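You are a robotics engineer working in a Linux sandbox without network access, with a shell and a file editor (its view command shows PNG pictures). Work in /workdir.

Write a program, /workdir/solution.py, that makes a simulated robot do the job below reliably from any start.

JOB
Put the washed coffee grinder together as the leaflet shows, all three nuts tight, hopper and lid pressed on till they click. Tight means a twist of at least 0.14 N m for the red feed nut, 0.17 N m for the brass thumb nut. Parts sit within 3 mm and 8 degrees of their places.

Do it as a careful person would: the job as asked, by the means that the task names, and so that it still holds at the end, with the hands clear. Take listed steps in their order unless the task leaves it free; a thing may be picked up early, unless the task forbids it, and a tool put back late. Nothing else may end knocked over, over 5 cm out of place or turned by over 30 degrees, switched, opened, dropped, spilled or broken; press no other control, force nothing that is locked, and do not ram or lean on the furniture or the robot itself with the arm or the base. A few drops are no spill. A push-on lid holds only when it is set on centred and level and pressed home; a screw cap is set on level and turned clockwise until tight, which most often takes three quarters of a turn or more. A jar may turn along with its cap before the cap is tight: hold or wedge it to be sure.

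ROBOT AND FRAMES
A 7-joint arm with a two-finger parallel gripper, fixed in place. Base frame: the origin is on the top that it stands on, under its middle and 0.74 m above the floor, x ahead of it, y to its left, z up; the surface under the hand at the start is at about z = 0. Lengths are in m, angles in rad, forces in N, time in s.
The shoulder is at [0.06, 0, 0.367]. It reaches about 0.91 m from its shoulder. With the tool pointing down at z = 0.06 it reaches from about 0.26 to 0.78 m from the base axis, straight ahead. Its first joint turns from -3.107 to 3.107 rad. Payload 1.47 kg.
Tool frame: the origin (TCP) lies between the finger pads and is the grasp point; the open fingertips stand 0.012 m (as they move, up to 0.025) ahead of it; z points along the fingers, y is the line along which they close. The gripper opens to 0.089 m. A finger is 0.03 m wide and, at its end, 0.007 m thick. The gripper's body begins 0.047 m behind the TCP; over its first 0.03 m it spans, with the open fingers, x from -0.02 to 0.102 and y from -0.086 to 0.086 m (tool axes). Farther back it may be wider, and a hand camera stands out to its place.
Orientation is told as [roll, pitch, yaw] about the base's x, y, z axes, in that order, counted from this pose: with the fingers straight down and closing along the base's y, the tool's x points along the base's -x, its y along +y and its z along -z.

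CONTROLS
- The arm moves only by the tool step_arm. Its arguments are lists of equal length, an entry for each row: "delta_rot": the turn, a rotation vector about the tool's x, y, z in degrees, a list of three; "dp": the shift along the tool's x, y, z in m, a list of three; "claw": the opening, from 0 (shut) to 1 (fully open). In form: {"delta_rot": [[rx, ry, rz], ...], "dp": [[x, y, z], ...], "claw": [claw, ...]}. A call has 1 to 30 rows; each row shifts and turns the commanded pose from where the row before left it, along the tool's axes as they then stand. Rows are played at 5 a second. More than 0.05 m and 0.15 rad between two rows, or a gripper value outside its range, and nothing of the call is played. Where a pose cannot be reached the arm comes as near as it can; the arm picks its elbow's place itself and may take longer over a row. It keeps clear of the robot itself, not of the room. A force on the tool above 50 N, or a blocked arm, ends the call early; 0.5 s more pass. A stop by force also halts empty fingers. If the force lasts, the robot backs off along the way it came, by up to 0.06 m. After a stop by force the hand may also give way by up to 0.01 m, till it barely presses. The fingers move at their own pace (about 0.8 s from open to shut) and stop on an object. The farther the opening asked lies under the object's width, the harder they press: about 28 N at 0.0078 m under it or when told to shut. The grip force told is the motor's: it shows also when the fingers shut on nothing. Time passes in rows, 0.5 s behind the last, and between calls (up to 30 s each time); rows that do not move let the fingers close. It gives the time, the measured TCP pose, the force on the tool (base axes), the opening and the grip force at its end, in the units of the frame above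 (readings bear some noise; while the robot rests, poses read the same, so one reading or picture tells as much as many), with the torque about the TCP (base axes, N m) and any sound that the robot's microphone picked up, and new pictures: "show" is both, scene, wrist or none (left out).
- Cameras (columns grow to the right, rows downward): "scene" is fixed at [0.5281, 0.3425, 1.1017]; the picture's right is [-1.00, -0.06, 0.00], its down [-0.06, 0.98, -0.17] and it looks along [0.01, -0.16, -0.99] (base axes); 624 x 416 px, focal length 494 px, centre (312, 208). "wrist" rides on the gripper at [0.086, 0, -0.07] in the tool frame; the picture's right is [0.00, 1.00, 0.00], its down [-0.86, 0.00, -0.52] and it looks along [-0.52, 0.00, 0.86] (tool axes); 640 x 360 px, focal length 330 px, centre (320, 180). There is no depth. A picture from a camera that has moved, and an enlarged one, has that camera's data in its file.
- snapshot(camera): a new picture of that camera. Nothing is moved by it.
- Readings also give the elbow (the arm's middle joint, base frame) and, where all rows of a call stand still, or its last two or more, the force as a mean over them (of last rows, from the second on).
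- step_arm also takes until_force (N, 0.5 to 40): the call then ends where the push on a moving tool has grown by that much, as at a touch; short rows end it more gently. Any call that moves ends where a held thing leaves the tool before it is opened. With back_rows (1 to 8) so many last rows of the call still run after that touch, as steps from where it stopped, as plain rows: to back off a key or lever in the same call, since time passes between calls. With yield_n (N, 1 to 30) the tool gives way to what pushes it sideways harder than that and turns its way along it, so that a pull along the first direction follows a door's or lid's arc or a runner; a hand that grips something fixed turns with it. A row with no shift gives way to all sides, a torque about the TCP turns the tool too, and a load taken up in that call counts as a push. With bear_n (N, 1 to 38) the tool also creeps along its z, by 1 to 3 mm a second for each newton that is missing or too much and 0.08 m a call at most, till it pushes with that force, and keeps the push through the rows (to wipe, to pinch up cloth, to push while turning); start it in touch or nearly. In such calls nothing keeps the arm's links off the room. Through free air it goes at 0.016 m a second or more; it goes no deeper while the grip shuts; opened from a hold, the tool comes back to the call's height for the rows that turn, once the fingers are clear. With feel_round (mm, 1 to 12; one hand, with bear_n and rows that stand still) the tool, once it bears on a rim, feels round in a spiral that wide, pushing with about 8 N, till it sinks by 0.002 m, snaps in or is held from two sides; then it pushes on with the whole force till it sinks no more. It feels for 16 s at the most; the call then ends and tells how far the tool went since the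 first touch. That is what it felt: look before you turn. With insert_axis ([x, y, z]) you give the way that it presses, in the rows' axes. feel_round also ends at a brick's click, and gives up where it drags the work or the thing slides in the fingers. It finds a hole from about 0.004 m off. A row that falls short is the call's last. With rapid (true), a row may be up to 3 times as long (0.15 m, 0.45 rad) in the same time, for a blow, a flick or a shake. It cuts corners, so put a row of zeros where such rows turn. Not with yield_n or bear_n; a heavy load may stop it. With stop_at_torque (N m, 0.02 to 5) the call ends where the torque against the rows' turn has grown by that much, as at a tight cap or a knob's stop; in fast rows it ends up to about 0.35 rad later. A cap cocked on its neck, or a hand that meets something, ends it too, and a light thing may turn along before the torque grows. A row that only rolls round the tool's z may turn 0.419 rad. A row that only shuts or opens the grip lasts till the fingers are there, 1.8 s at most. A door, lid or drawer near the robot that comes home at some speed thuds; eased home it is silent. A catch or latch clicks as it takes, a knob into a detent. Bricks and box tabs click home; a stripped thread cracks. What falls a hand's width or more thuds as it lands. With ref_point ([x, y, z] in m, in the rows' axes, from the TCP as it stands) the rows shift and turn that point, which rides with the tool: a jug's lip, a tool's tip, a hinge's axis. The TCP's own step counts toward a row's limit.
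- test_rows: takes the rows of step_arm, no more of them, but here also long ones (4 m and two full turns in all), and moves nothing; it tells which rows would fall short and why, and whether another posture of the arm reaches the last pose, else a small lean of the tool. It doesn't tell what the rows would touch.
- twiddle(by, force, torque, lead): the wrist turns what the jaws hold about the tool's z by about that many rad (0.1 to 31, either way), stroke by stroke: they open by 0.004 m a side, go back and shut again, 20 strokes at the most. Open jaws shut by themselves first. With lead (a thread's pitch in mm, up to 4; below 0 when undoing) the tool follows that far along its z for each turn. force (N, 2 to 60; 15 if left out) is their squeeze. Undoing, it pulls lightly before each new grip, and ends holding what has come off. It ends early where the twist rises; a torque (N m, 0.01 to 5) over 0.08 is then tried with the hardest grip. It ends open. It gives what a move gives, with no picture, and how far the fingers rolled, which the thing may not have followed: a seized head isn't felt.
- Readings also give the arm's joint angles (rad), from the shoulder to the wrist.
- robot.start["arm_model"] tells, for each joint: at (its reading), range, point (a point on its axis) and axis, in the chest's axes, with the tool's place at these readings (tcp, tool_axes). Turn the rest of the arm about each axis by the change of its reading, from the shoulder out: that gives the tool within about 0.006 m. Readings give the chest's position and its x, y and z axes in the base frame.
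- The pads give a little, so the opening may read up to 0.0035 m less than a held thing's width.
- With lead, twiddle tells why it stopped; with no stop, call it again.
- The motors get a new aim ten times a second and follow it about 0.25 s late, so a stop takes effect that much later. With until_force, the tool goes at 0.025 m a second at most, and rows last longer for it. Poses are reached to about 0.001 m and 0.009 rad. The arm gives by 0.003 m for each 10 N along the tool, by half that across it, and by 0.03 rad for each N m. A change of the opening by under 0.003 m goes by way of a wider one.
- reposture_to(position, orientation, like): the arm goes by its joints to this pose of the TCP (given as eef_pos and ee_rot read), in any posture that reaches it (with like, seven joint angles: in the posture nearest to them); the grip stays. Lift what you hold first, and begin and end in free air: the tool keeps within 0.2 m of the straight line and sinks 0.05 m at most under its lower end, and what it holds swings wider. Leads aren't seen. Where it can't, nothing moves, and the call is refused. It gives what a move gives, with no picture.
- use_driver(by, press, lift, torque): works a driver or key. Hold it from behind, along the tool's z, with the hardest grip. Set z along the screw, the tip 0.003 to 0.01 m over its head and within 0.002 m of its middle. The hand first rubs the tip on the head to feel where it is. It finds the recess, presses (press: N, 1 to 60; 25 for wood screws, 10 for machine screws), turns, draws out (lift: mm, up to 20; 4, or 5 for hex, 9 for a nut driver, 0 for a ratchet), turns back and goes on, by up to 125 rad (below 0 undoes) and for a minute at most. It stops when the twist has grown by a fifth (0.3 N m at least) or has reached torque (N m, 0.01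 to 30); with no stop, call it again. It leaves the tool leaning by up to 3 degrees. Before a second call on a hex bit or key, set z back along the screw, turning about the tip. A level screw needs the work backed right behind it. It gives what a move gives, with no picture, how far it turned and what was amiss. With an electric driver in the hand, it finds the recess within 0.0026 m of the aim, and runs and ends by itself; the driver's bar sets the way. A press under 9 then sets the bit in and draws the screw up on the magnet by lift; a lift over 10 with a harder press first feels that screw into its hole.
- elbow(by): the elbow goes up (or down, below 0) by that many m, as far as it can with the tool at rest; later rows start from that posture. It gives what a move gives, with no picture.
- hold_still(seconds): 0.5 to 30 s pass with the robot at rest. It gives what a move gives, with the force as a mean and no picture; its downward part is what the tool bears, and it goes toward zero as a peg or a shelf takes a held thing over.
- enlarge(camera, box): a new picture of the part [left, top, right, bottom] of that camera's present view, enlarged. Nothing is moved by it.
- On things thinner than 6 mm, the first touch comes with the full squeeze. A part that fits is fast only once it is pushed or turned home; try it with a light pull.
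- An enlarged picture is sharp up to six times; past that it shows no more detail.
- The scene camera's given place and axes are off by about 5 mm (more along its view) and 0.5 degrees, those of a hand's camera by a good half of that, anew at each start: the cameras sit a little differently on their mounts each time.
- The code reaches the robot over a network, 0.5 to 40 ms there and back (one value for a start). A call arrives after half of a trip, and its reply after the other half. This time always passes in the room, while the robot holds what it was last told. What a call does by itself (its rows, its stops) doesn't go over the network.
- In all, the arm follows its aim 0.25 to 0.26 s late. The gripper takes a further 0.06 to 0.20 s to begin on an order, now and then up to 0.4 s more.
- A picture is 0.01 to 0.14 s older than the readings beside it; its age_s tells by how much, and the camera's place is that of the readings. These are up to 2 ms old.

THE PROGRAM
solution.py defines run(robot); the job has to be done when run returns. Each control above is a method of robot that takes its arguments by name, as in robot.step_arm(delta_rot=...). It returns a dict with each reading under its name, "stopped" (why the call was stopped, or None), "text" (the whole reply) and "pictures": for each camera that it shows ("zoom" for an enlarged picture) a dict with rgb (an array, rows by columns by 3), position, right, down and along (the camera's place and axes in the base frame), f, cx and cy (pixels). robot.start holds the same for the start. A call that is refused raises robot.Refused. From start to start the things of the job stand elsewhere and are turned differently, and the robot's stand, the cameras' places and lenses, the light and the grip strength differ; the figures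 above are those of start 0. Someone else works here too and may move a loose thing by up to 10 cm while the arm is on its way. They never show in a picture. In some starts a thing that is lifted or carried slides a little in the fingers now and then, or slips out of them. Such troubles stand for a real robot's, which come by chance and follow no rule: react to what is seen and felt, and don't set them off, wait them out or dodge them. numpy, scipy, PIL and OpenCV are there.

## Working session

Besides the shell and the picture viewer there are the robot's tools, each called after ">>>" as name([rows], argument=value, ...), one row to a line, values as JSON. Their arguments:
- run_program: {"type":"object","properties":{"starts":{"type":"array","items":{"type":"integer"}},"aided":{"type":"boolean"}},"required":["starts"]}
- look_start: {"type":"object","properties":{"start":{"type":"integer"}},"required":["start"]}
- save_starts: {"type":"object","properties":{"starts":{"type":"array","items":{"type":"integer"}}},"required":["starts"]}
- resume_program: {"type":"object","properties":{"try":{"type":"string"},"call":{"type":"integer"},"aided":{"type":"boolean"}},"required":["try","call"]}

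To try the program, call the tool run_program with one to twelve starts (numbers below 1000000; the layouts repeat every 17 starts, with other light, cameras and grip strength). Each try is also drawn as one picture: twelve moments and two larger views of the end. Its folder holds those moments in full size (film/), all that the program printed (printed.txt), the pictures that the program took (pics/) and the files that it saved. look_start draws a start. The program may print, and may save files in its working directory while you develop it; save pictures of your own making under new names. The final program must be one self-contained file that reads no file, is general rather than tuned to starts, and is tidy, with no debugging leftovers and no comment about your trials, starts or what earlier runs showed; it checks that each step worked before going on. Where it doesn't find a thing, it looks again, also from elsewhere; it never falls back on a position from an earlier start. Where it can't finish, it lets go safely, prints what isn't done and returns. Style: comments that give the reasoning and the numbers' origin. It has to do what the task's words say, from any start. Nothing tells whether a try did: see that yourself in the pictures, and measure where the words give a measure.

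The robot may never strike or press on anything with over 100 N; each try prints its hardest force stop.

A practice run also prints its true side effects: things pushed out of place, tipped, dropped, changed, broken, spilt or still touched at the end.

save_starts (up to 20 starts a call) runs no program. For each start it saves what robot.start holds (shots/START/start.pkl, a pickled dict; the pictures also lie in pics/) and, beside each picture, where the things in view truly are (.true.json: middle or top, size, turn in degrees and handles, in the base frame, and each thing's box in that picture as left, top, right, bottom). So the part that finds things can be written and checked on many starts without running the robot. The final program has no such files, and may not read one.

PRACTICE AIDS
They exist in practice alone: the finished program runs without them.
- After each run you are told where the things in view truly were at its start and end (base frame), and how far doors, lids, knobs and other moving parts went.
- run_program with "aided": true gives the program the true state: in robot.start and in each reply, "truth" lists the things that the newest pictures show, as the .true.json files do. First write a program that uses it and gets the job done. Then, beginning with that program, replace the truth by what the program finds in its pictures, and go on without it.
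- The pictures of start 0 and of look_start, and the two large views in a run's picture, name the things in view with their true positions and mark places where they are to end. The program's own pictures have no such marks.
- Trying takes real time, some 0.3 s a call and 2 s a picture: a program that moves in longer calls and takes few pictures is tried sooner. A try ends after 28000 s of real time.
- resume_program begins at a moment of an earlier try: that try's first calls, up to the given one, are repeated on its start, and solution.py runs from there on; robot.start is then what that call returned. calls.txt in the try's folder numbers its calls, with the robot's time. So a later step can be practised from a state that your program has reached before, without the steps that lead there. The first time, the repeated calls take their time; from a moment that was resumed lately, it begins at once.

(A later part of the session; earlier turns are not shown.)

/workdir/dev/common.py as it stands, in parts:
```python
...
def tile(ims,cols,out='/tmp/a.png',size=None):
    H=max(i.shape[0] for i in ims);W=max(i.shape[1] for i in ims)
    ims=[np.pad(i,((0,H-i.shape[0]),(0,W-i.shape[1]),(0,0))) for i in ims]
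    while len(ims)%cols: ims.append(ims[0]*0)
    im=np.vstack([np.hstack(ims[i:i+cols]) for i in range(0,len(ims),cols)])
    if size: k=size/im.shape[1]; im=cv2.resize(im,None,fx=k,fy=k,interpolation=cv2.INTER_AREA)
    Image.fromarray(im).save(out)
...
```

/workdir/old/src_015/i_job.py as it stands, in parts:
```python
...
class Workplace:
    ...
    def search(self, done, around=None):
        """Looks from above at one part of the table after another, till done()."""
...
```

View /workdir/runs/023_start23/film.png

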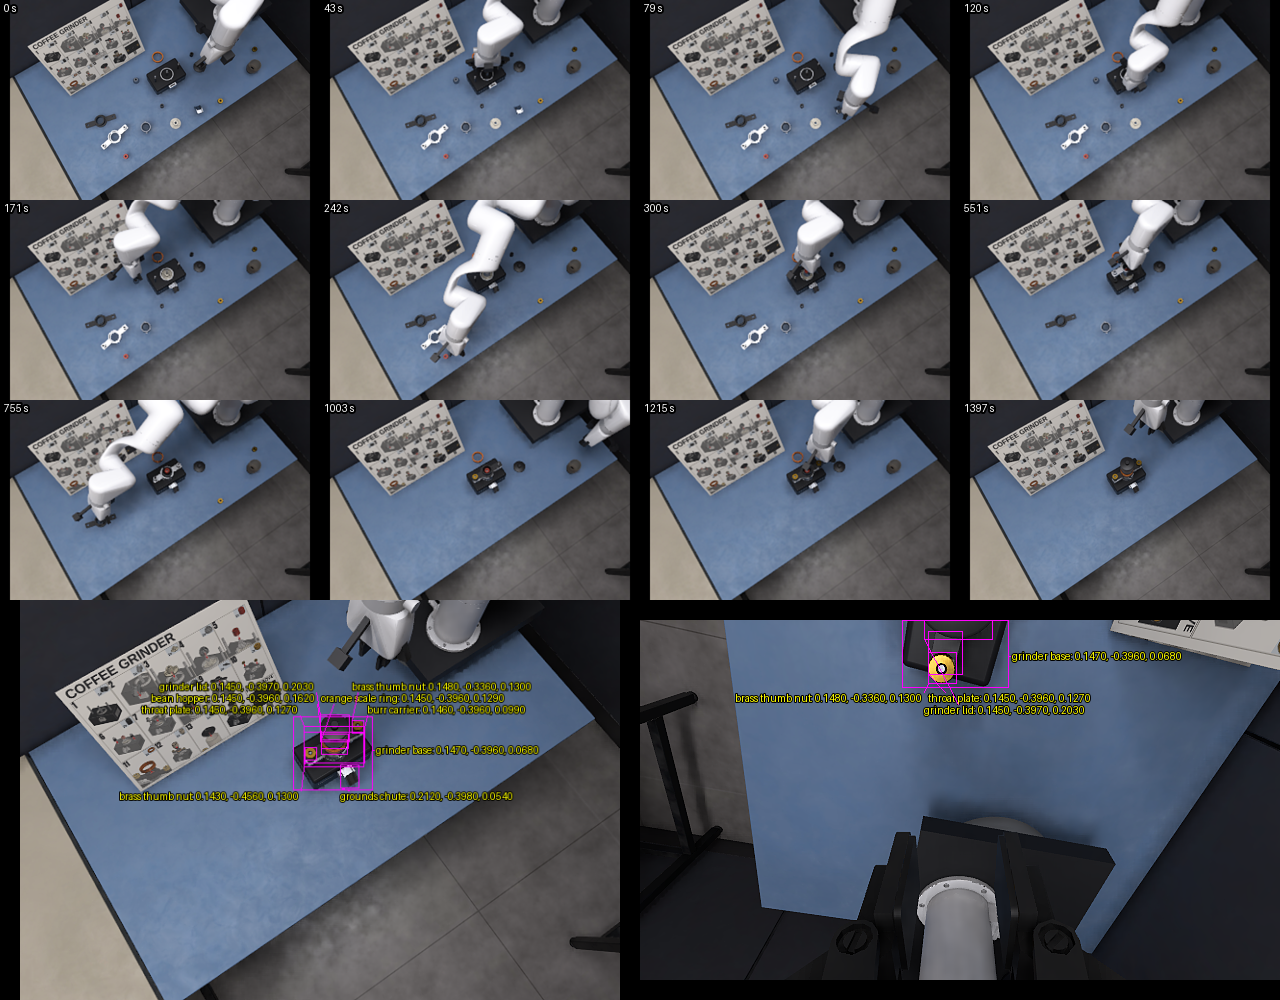

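```bash
cd /workdir; grep -h -B1 "spiral" runs/023*/log.txt | grep -v "^--" | cut -c1-230; sed -n '240,312p' runs/023_start25/log.txt | cut -c1-170
```

```text
   lowered t202 [ -0.49  -0.22 103.97] r[ -0.07   0.09 -90.3 ] F [-0.5  1.  -1.2]
   spiral True 53 (-0.3,-0.3,101.7|0,0,-1|0.03) (-0.2,-0.3,102.5|0,-0,-1|0.02) (-0.2,-0.3,102.3|0,-0,-0|0.02) (-0.4,-0.6,101.7|-0,2,-1|-0.02) (-0.4,-0.5,101.7|-0,2,-1|-0.03) (0.5,-0.6,102.6|-1,1,-1|0.01) (0.5,-0.6,102.6|-1,0,-0|-0
   lowered t513 [-61.18  -0.76 135.68] r[   0.04    0.24 -150.1 ] F [ 0.  -0.7  0.2]
   spiral True 6 (-60.9,-0.7,135.3|0,2,5|-0.02) (-60.7,-0.7,135.2|1,2,5|-0.01) (-60.6,-0.7,134.7|1,2,5|0.01) (-60.5,-0.7,134.6|1,2,4|-0.05) (-60.5,-0.6,134.5|1,1,3|-0.01) (-60.4,-0.6,134.4|0,3,5|0.01)
   lowered t745 [  0.85   0.19 118.25] r[0.05 0.09 0.29] F [0.2 0.6 0.7]
   spiral True 11 (0.9,0.0,118.2|-0,4,7|-0.04) (1.0,0.0,118.2|-1,3,6|0.03) (0.9,0.0,118.2|3,3,6|-0.08) (0.9,0.0,118.2|-1,2,6|0.19) (1.0,0.1,118.2|-3,2,6|0.19) (0.9,0.0,118.2|-3,2,6|-0.19) (1.0,0.1,118.2|-0,1,5|-0.13) (0.9,0.1,118.
   lowered t1272 [ -0.07  -0.17 135.12] r[   0.07   -0.38 -134.84] F [-0.5  0.5 -0.3]
   spiral False 61 (-0.1,-0.1,132.2|-1,1,-0|0.01) (-0.1,-0.5,133.1|-1,1,-0|-0.03) (-0.2,-0.4,132.8|-0,2,-0|0.00) (-0.2,-0.4,132.8|-0,2,-1|0.03) (0.1,-1.0,132.9|-2,2,0|0.01) (0.3,-1.1,132.8|-3,2,0|-0.04) (0.5,-0.4,133.8|-0,0,-1|0.0
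   lowered t197 [ -0.99  -0.92 104.55] r[-0.03 -0.17 -0.04] F [-0.3  0.6  0.5]
   spiral True 9 (-0.9,-0.9,104.5|1,4,2|0.04) (-0.9,-0.8,104.4|1,3,3|0.01) (-0.8,-0.8,104.3|1,3,2|-0.01) (-0.8,-0.7,104.3|0,3,2|-0.02) (-0.1,-0.6,104.3|-1,3,2|0.04) (0.6,-0.7,104.4|-0,2,0|-0.03) (0.4,-0.5,104.1|-0,2,2|0.00) (0.3,-
   lowered t269 [ -0.53   1.08 120.9 ] r[ -0.07   0.12 -90.09] F [-0.3  0.2  0.2]
   spiral True 3 (0.8,0.1,118.7|-0,0,0|-0.05) (-0.0,0.7,117.5|-0,-0,0|-0.02) (-0.1,0.7,117.6|0,-0,0|0.01)
   lowered t560 [ -0.68  -0.43 127.26] r[-0.12  0.06 -0.  ] F [ 0.5  0.1 -1.5]
   spiral False 61 (-0.9,0.4,124.5|3,0,1|-0.01) (-0.9,0.3,124.5|4,0,-1|-0.02) (-0.9,0.2,124.5|3,0,-1|-0.02) (-0.5,0.1,124.3|3,0,-1|-0.01) (-0.8,-0.1,125.1|0,-0,-1|0.03) (-0.4,0.7,124.9|-0,-1,-1|-0.07) (-0.3,0.7,124.8|-1,-1,-1|-0.0
   lowered t676 [ -0.76   0.75 127.75] r[ 0.16 -0.09 -0.26] F [0.1 3.2 1.7]
   spiral True 5 (-0.8,0.8,127.7|5,-1,6|-0.02) (-0.7,0.8,127.6|5,-0,6|0.01) (-0.5,0.8,127.4|4,0,5|-0.05) (-0.4,0.7,125.9|0,-0,-1|0.00) (-0.4,0.7,126.0|0,0,-2|0.00)
   lowered t683 [ -0.38   0.56 110.05] r[ 0.16 -0.04 -0.38] F [-0.4  1.7  0.7]
   spiral True 3 (-0.5,0.5,110.1|1,1,4|0.04) (0.9,0.0,108.6|-1,-1,-1|0.03) (0.9,0.0,108.6|-1,-1,-2|0.10)
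   lowered t618 [-60.03   0.31 134.62] r[   0.06   -0.56 -150.17] F [ 0.4 -0.6  0.2]
   spiral True 7 (-59.9,0.2,134.5|1,1,5|0.03) (-59.8,0.2,134.4|2,1,5|-0.01) (-59.7,0.0,134.3|3,2,6|-0.02) (-59.6,0.0,134.2|4,2,6|-0.01) (-59.6,-0.2,134.1|2,2,5|-0.01) (-58.8,0.5,133.0|0,-0,-0|0.01) (-58.8,0.5,133.1|0,0,-0|-0.01)
   lowered t629 [-59.1    0.3  116.52] r[   0.06   -0.56 -150.17] F [-0.4  0.3  0.4]
   spiral False 61 (-58.9,0.5,114.1|1,1,3|-0.01) (-58.9,0.4,114.5|1,0,-0|-0.03) (-58.8,0.2,114.2|2,1,0|0.00) (-58.9,0.1,114.1|3,1,1|-0.03) (-58.8,0.1,114.0|1,1,-0|0.04) (-58.5,-0.1,113.9|-0,2,0|0.02) (-58.5,-0.1,113.9|0,1,-0|0.00)
   lowered t834 [ 59.79  -0.34 117.47] r[   0.06   -0.33 -164.91] F [ 1.9  0.3 -1.4]
   spiral True 6 (59.8,-0.3,117.3|-1,-3,1|0.00) (59.8,-0.3,117.3|-0,-3,1|-0.03) (59.8,-0.3,117.1|-0,-3,1|-0.03) (59.8,-0.3,117.0|-0,-3,0|0.02) (60.0,-0.4,116.4|-1,-2,1|0.00) (59.8,-0.3,116.3|1,-3,-1|0.00)
   lowered t940 [ 0.09 -0.07 84.68] r[ -0.51  -0.42 179.98] F [0.  0.9 1.1]
   spiral False 61 (-0.0,-0.1,84.7|3,0,5|0.02) (-0.0,-0.1,84.7|3,-0,5|0.04) (-0.0,-0.1,84.7|3,2,6|0.05) (0.1,-0.1,84.7|1,2,6|0.25) (0.1,-0.1,84.7|2,2,5|0.06) (-0.0,-0.4,84.7|0,0,5|-0.03) (0.1,-0.3,84.7|0,1,5|-0.06) (0.2,0.2,84.7|-
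   lowered t1106 [ -0.24   0.07 118.76] r[-0.07 -0.12  0.1 ] F [0.6 0.2 0. ]
   spiral True 7 (-0.2,0.1,118.8|2,2,5|-0.04) (-0.3,-0.0,118.8|2,2,5|0.01) (-0.2,0.0,118.8|3,0,5|-0.14) (-0.2,0.1,118.8|3,0,5|0.12) (-0.3,-0.1,118.8|2,1,5|0.07) (1.0,-0.7,116.8|-0,-1,1|-0.11) (0.8,-0.6,116.7|0,-2,-0|-0.15)
   put on t1371 wall 1928 #850 p [ 383.7 -128.   186.4] err [ 0.29  0.   -0.6 ] w 31.0 F [ 0.1 -0.8 -0.6] tw -1.0 lean -0.0 q7 1.0
     > t1443.6 z 154.2 w 37.6  {'fingers rolled': 18.151, 'strokes': 7}
     > t1503.2 z 152.4 w 37.6  {'fingers rolled': 15.708, 'strokes': 6}
     > t1536.8 z 150.8 w 37.6 the twist at the wrist rose to the torque asked for {'fingers rolled': 4.084, 'strokes': 4}
   fit111 see_on_seat share 0.90 delta [-0.09  0.49 -0.19] r[-0.45 -0.32 -0.  ] 
   tight t1540 wall 2171 #866 p [ 384.5 -126.6  194.3] err [ 0.   -0.4  -0.26] w 37.6 F [ 0.3  0.1 -0.4] tw -0.1 lean -0.0 q7 0.2
fitted: brass thumb nut
   fit112 measure share 0.88 delta [ 0.13  0.04 -0.  ] r[-0.  0. -0.] 
   fit113 measure share 0.82 delta [ 0.01  0.01 -0.  ] r[ 0.  0. -0.] 
   fit114 fit_in_hand share 0.74 delta [-0.02 -0.01  0.04] r[ 0.    0.03 -0.  ] 
   picked orange scale ring t1560 wall 2191 #883 p [352.9  83.5 117.6] err [1.24 0.94 1.99] w 56.2 F [ 0.4 -0.7 -0.5] tw -0.0 lean 0.0 q7 -0.0
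   fit115 fit_base share 0.75 delta [0.37 0.32 0.  ] r[-0.    0.   -0.11] 
   fit116 fit_in_hand share 0.76 delta [-0.03  0.    0.03] r[-0.   -0.03 -0.  ] 
   in hand True moved [-0.13  0.03  0.11] r[-0.01 -0.02  0.  ]
   over t1570 [  0.32   0.09 140.68] r[   0.05   -0.41 -150.14] F [ 0.1 -0.6 -0.3]
   lowered t1574 [ -0.21   0.12 122.18] r[   0.01   -0.34 -150.14] F [-0.4  1.2  1.3]
   fit117 see_on_seat share 0.87 delta [-0.53 -0.26  0.44] r[ 0.08 -0.14  0.  ] 
   put on t1577 wall 2210 #898 p [ 395.6 -184.5  183.8] err [-1.2   0.62 -0.2 ] w 62.0 F [-0.8 -1.  -0.4] tw -0.1 lean -0.0 q7 0.1
fitted: orange scale ring
   fit118 measure share 0.94 delta [ 0.05  0.19 -0.  ] r[ 0. -0.  0.] 
   fit119 measure share 0.66 delta [-0.04  0.04 -0.  ] r[ 0. -0. -0.] 
   fit120 fit_in_hand share 0.48 delta [-0.03 -0.01  0.04] r[ 0.11 -0.06  0.  ] 
   picked bean hopper t1598 wall 2226 #915 p [261.  147.4 154.8] err [-1.31 -0.45  1.22] w 56.1 F [-0.8  0.2 -0.3] tw -0.1 lean -0.0 q7 -0.1
     > t1601.8 z 216.2 w 44.1 stopped in row 12: the held thing left the tool; the commanded pose is now the measured one {'heard': 'thud'}
bean hopper: it has slipped out of the fingers
   recover t1602 wall 2229 #916 p [401.3 -53.3 216.2] err [0. 0. 0.] w 44.1 F [-0.5  0.1  0. ] tw -0.1 lean -0.0 q7 0.0
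   fit121 examine share 0.36 delta [0.61 1.33 0.44] r[ 0.79  0.06 -0.89] tilt 83
bean hopper: the bean hopper is nowhere to be seen
   recover t1699 wall 2363 #1029 p [225.4 283.  360.5] err [0.1 0.1 0. ] w 44.1 F [-0.4  0.4  0.7] tw -0.0 lean 0.3 q7 -0.1
   fit122 examine share 0.42 delta [-2.07  0.19  0.  ] r[ 2.87  0.71 -3.85] tilt 81
   swung to 0.25: 0.12 room 201 err [ 0.4 -0.1 -0.5]
   swung to -0.75: -0.78 room 262 err [0.1 0.4 0. ]
bean hopper: the bean hopper is nowhere to be seen
   recover t1824 wall 2517 #1160 p [ 520.3 -480.3  362.4] err [ 0.   0.  -0.1] w 44.1 F [ 1.  -1.1 -0.5] tw -0.0 lean 0.3 q7 -0.3
   swung to -0.25: -0.26 room 167 err [0.  0.  0.2]
   fit123 examine share 0.41 delta [-1.35  0.66 -0.15] r[ 3.06  0.74 -2.98] tilt 81
   swung to -0.75: -0.76 room 261 err [-0.1  0.1 -0.3]
bean hopper: the bean hopper is nowhere to be seen
   recover t1944 wall 2662 #1290 p [ 523.4 -480.3  362.5] err [-0.28 -0.87  0.28] w 44.1 F [ 0.5 -0.2 -0.2] tw -0.0 lean 0.3 q7 -0.3
   swung to -0.25: -0.26 room 168 err [ 0.32  0.13 -0.22]
   fit124 examine share 0.38 delta [-1.02 -0.07  1.41] r[ 0.99  0.56 -3.35] tilt 83
   swung to -0.75: -0.76 room 262 err [ 0.2 -0.2  0.4]
bean hopper: the bean hopper is nowhere to be seen
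   recover t2062 wall 2807 #1420 p [ 522.6 -480.6  362.8] err [0.  0.2 0.1] w 44.1 F [ 0.5  0.3 -0.2] tw 0.0 lean 0.3 q7 -0.3
   swung to -0.25: -0.26 room 167 err [0.2 0.3 0.3]
   fit125 examine share 0.37 delta [-1.77  0.56  0.35] r[ 2.38  0.17 -3.28] tilt 82
   swung to -0.75: -0.76 room 261 err [-0.3  0.1 -0.4]
bean hopper: the bean hopper is nowhere to be seen
   recover t2180 wall 2952 #1550 p [ 523.  -482.4  362.2] err [0.1 0.2 0. ] w 44.1 F [-0.5  0.  -0.7] tw 0.0 lean 0.3 q7 -0.3
   swung to -0.25: -0.24 room 166 err [ 0.  -0.1  0.5]
   fit126 examine share 0.41 delta [-6.52  5.56  1.59] r[-1.2  -0.13 -6.53] tilt 85
   swung to 0.25: 0.22 room 201 err [-0.11 -0.42  0.4 ]
   swung to -0.75: -0.76 room 262 err [-0.4  0.  -0.4]
bean hopper: the bean hopper is nowhere to be seen
   recover t2298 wall 3097 #1682 p [ 528.2 -479.   363.8] err [0.1 0.2 0.2] w 44.1 F [ 0.6 -0.1 -1.4] tw -0.0 lean 0.3 q7 -0.3
   swung to -0.25: -0.25 room 168 err [ 0.   0.  -0.2]
   fit127 examine share 0.35 delta [-2.78  8.41 -1.25] r[ 3.09  0.55 -3.33] tilt 81
   swung to 0.50: 0.50 room 203 err [0.15 0.39 0.21]
bean hopper: the hand did not get there: it fell short
   recover t2383 wall 3189 #1762 p [ 209.3 -265.   366.5] err [0. 0. 0.] w 44.1 F [0.6 0.2 0.4] tw -0.0 lean 0.3 q7 0.2
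   swung to 0.25: 0.23 room 136 err [-0.04 -0.14  0.08]
   fit128 examine share 0.36 delta [-2.02  5.28 -2.85] r[ 1.21 -0.18 -2.61] tilt 83
   swung to 0.50: 0.56 room 203 err [-0.17  0.26  0.01]
   swung to -0.75: -0.77 room 263 err [ 0.1 -0.4 -0.6]
bean hopper: the bean hopper is nowhere to be seen
   recover t2499 wall 3333 #1894 p [ 524.  -479.   356.6] err [0.1 0.1 0. ] w 44.1 F [-1.1 -0.4 -0.1] tw -0.0 lean 0.3 q7 -0.3
   swung to -0.25: -0.26 room 168 err [0.  0.3 0.1]
   fit129 examine share 0.60 delta [-0.59  1.03 -6.5 ] r[10.33 -0.32 -2.63] tilt 74
   swung to 0.50: 0.51 room 203 err [-0.37 -0.27  0.21]
   picked bean hopper t2571 wall 3394 #1945 p [334.7 176.9 138.4] err [-0.32  0.54 -1.68] w 55.2 F [ 0.7  0.1 -0.7] tw 1.1 lean -0.1 q7 -0.9
   fit130 fit_in_hand share 0.93 delta [-0.01  0.01  0.04] r[-0.3   0.14 -0.  ] 
   fit131 fit_in_hand share 0.93 delta [0.   0.   0.03] r[-0.31  0.08 -0.  ] 
   in hand True moved [0.56 0.13 0.38] r[-0.68  0.7   0.07]
```

```bash
cd /workdir; export OMP_NUM_THREADS=1; python3 - <<'E'
exec(open('/workdir/dev/common.py').read())
D='runs/023_start25/'
tile([np.array(Image.open(D+f+'.jpg')) for f in ('fit120','fit121','fit121b','fit129','fit129b','fit130')],3,size=1800)
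E
cat dev/t_rests.py
```

```text
exec(open('/workdir/dev/common.py').read())
from scipy.spatial import ConvexHull
for k in STEPS:
    s=k.shape; g=np.random.default_rng(0).uniform(s.lo,s.hi,(200000,3)); c=g[s.contains(g/MM)].mean(0)
    pts=np.vstack([np.vstack(x.creases(1.0))[:,:3] for x in s.solids if not x.cut])*MM
    H=ConvexHull(pts); ups=-H.equations[:,:3]; V=pts[H.vertices]-c
    h=lambda U:(-(U@V.T)).max(-1)
    rng=np.random.default_rng(1); U=rng.normal(size=(1500,3)); U/=np.linalg.norm(U,axis=1,keepdims=True)
    for step in [0.1]*40+[0.04]*30+[0.01]*40:
        C=U[:,None]+step*rng.normal(size=(len(U),8,3))*.6; C[:,0]=U; C/=np.linalg.norm(C,axis=2,keepdims=True)
        U=C[np.arange(len(U)),h(C).argmin(1)]
    th=np.degrees(np.arccos(U[:,2])); az=np.degrees(np.arctan2(U[:,1],U[:,0]))%(np.degrees(k.period) if k.period>2 else 1e-9)
    key=[(int(round(t/4)*4),0 if t<4 or t>176 else int(round(a/15)*15)) for t,a in zip(th,az)]
    import collections
    print(k.name,'com',c*1e3,[(q,'%.0f%%'%(n/15),'%.1f'%np.median(th[[x==q for x in key]])) for q,n in collections.Counter(key).most_common() if n>12])
```

View /tmp/a.png

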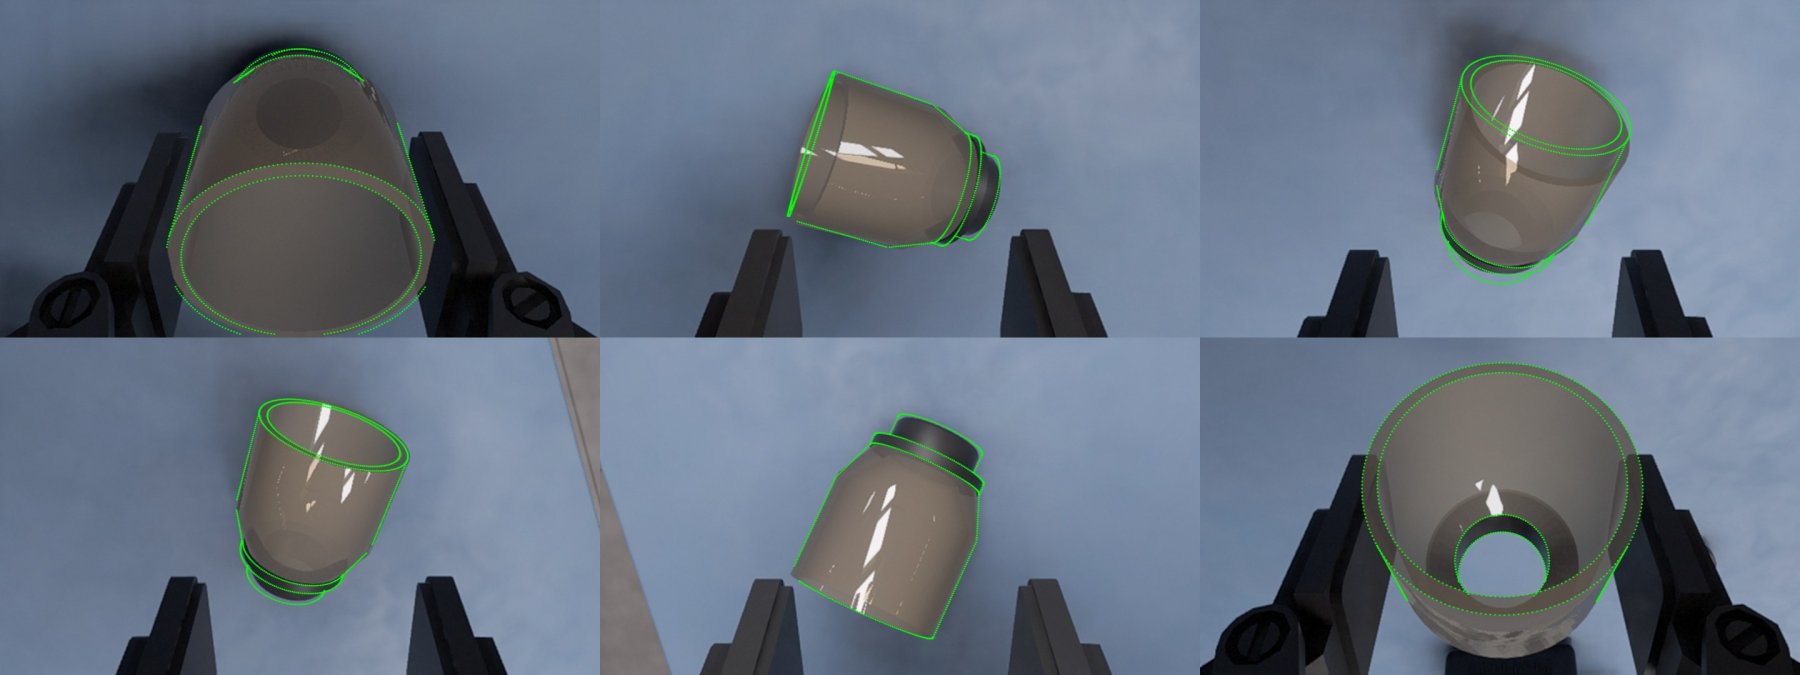

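```bash
cd /workdir; export OMP_NUM_THREADS=1; sed -n '8,17p;210,220p' runs/023_start23/log.txt | cut -c1-150; python3 - <<'E'
exec(open('/workdir/dev/common.py').read())
import re
L=open('runs/023_start23/log.txt').read().split('\n')
fs=['runs/023_start25/fit119','runs/023_start25/fit120']
for i,l in enumerate(L):
    if 'no longer' in l: fs.append('runs/023_start23/fit%03d'%int(re.search(r'fit(\d+)',L[i-1]).group(1)))
tile([np.array(Image.open(f+'.jpg')) for f in fs],2,size=1700)
E
```

```text
   wall [(90.5, 0.286)] leaflet 0.91 [-135.07 -610.94   -0.  ] r[ 0.   -0.   90.68]
   fit3 measure share 0.50 delta [-2.31 -1.15  0.  ] r[   0.      0.   -179.38] 
   fit4 measure share 0.44 delta [ 0.3  -0.15  0.  ] r[-0.   -0.    0.12] 
grounds chute: it is no longer where it was
   recover t66 wall 82 #48 p [ 348.7 -355.9  135.8] err [-0.1 -0.2 -1. ] w 40.3 F [-1.1 -0.6 -0.7] tw 0.6 lean 0.0 q7 -0.6
   fit5 examine share 0.91 delta [ 0.13  0.3  -0.34] r[-0.19 -0.06 -0.33] tilt 0
   fit6 measure share 0.91 delta [ 0.02  0.63 -0.  ] r[ 0.   -0.   -0.03] 
   fit7 measure share 0.89 delta [ 0.04 -0.    0.  ] r[ 0.   -0.   -0.05] 
   fit8 fit_in_hand share 0.91 delta [-0.    0.    0.01] r[ 0.06 -0.02 -0.01] 
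   picked grounds chute t102 wall 119 #77 p [ 350.8 -356.3  136.8] err [-0.1   0.53  0.01] w 27.9 F [-0.2 -1.  -0.6] tw 0.6 lean -0.0 q7 -0.5
   fit94 measure share 0.33 delta [ 2.25 -1.53 -0.  ] r[ 0. -0. -0.] 
   fit95 measure share 0.25 delta [ 0.08  0.02 -0.  ] r[ 0. -0.  0.] 
bean hopper: it is no longer where it was
   recover t1266 wall 1915 #662 p [325.3 -26.8 152.1] err [ 0.1 -0.2  0. ] w 68.3 F [ 0.2 -0.4  0.2] tw 0.1 lean -0.0 q7 -0.3
   fit96 examine share 0.96 delta [ 0.08 -0.34 -0.64] r[-0.01 -0.09  5.23] tilt 0
   swung to 0.75: 0.74 room 221 err [ 0.1  0.5 -0.1]
   fit97 measure share 0.97 delta [-0.31  0.26 -0.  ] r[-0. -0.  0.] 
   fit98 measure share 0.91 delta [ 0.05  0.05 -0.  ] r[-0. -0.  0.] 
   fit99 fit_in_hand share 0.73 delta [-0.07  0.05  0.13] r[0.04 0.   0.  ] 
   picked bean hopper t1310 wall 1949 #693 p [330.5 -30.7 154.9] err [ 0.42 -0.16  1.32] w 55.6 F [-0.2  0.3 -0.3] tw -0.1 lean -0.0 q7 0.1
   swung to 0.50: 0.44 room 233 err [0.12 0.14 0.32]
```

View /tmp/a.png

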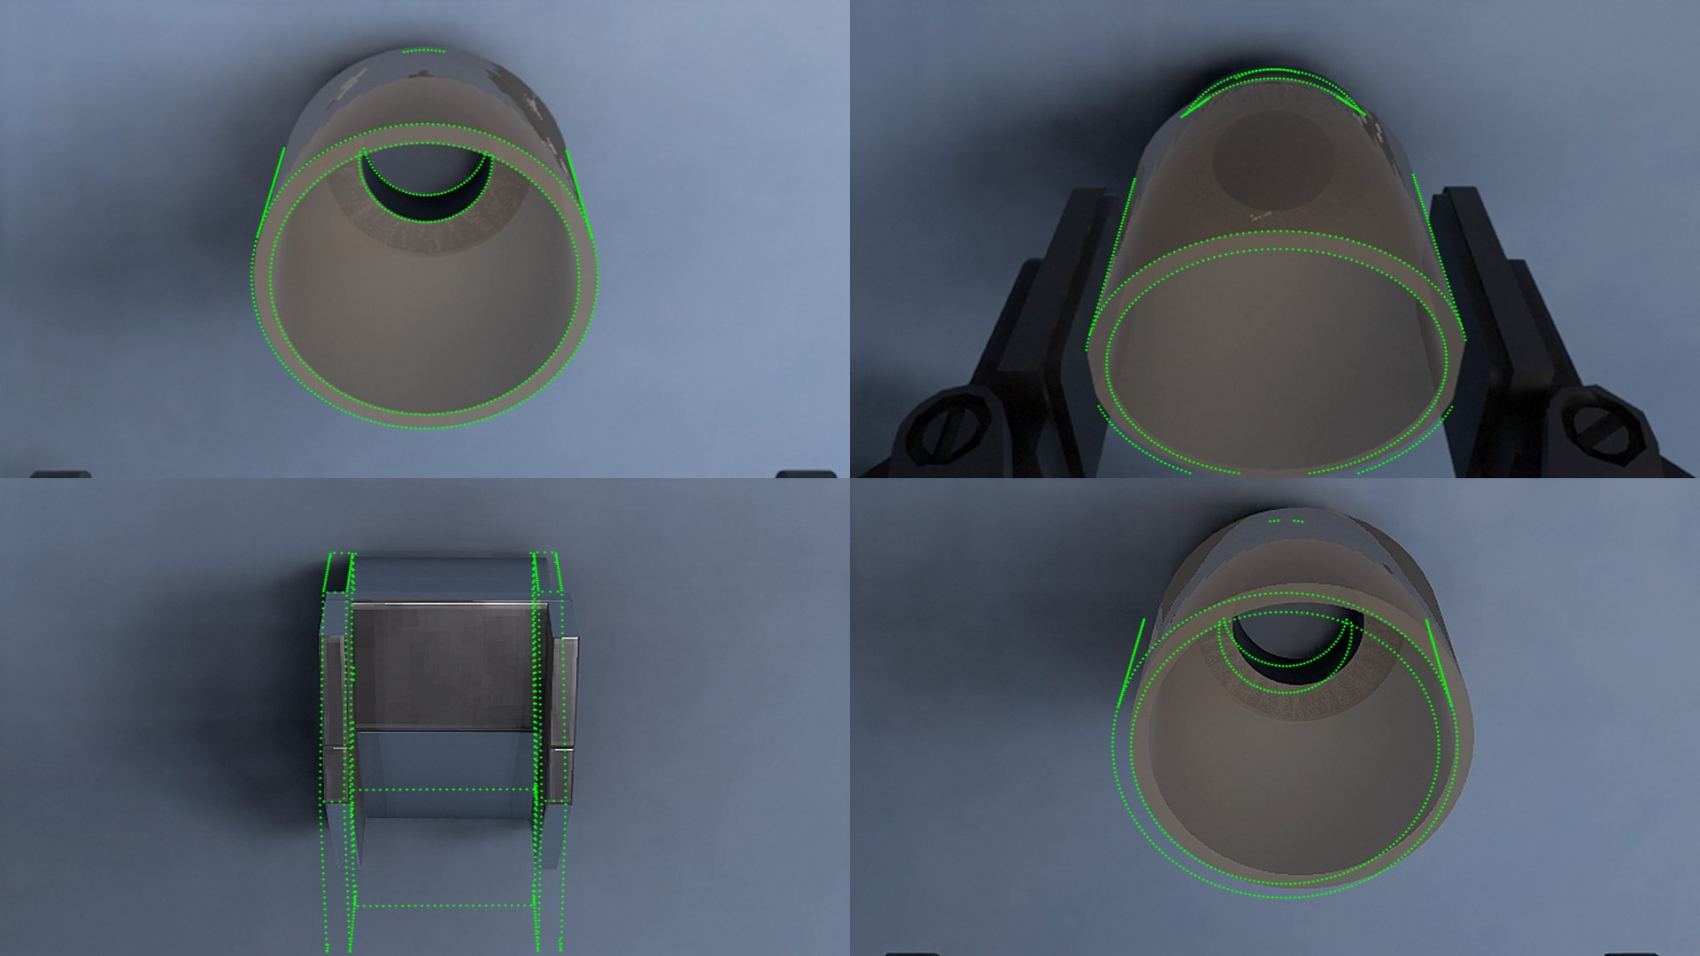

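```bash
cd /workdir; grep -h -B7 -A7 "did not close" runs/023_start25/log.txt | cut -c1-170; echo; grep -h -B7 -A3 "cannot go on" runs/023_start*/log.txt | cut -c1-170; sed -n '480,492p' runs/023_start25/calls.txt; ls runs/023_start25/pics | awk -F_ '$1>478 && $1<500' | grep png
```

```text
   over t744 [-60.3   -0.56 137.58] r[  -0.12   -0.1  -104.58] F [-0.7 -0.6 -0.9]
   lowered t752 [-60.52  -0.79  71.18] r[  -0.32   -0.09 -104.58] F [ 2.  -2.7 -0.1]
   fit60 see_on_seat share 0.86 delta [0.33 0.08 1.34] r[0.2  0.44 0.  ] 
   put on t756 wall 1061 #475 p [ 410.7 -241.1  178. ] err [ 0.03  0.6  -0.2 ] w 23.6 F [ 0.7 -0.5 -0.1] tw -0.1 lean -0.0 q7 0.1
fitted: spacer sleeve
   fit61 measure share 0.91 delta [ 0.05 -0.12  0.  ] r[-0.  0.  0.] 
   fit62 measure share 0.93 delta [0.05 0.04 0.  ] r[-0.  0. -0.] 
spacer sleeve: the fingers did not close on it
   recover t776 wall 1079 #489 p [306.2 183.3 122.1] err [ 2.66 -1.08  0.1 ] w 29.3 F [ 0.4 -0.3  0.4] tw 0.1 lean 0.0 q7 -0.2
   swung to 0.00: 0.02 room 113 err [-0.1  0.  -0.2]
   swung to 0.50: 0.05 room 193 err [0. 0. 0.]
   fit63 examine share 0.95 delta [ 0.17  0.13 -0.34] r[-0.26 -0.16 -3.19] tilt 0
   swung to 0.00: -0.12 room 215 err [ 0.11  0.02 -0.2 ]
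   fit64 measure share 0.91 delta [-0.16  0.13  0.  ] r[-0.  0. -0.] 
   fit65 measure share 0.92 delta [ 0.04  0.04 -0.  ] r[-0.  0.  0.] 

grounds sweeper: it has slipped out of the fingers
   recover t166 wall 196 #117 p [ 745.8 -197.7  128.9] err [0. 0. 0.] w 8.6 F [ 0.1  0.6 -0.7] tw -0.0 lean 0.0 q7 -0.0
   fit16 examine share 0.91 delta [0.11 0.32 0.  ] r[-0.36  0.1  -0.02] tilt 0
   fit17 measure share 0.92 delta [-0.07 -0.15  0.  ] r[-0.    0.   -0.07] 
   fit18 measure share 0.90 delta [0. 0. 0.] r[-0.    0.   -0.03] 
   fit19 fit_in_hand share 0.78 delta [-0.03 -0.01  0.05] r[-0.06 -0.03 -0.04] 
   picked grounds sweeper t204 wall 236 #147 p [ 747.  -196.9  127.4] err [-0.56 -0.14 -0.95] w 20.8 F [-1.7 -0.1 -0.6] tw -0.0 lean 0.1 q7 -0.0
grounds sweeper: it cannot go on from this grip
   recover t204 wall 236 #147 p [ 747.  -196.9  127.4] err [-0.56 -0.14 -0.95] w 20.8 F [-1.7 -0.1 -0.6] tw -0.0 lean 0.1 q7 -0.0
   fit20 fit_in_hand share 0.71 delta [-0.08 -0.    0.1 ] r[-0.03 -0.02 -0.04] 
   in hand True moved [-0.18 -0.01  0.22] r[-0.09 -0.03  0.12]
480 763.9 s hold_still
481 763.9 s enlarge
482 764.9 s step_arm
483 769.0 s step_arm
484 769.8 s step_arm
485 770.5 s step_arm
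486 771.2 s step_arm
487 773.0 s step_arm
488 774.7 s step_arm
489 776.2 s step_arm
490 776.3 s test_rows
491 778.5 s step_arm
492 779.5 s hold_still
481_zoom.png
490_wrist.png
492_zoom.png
```

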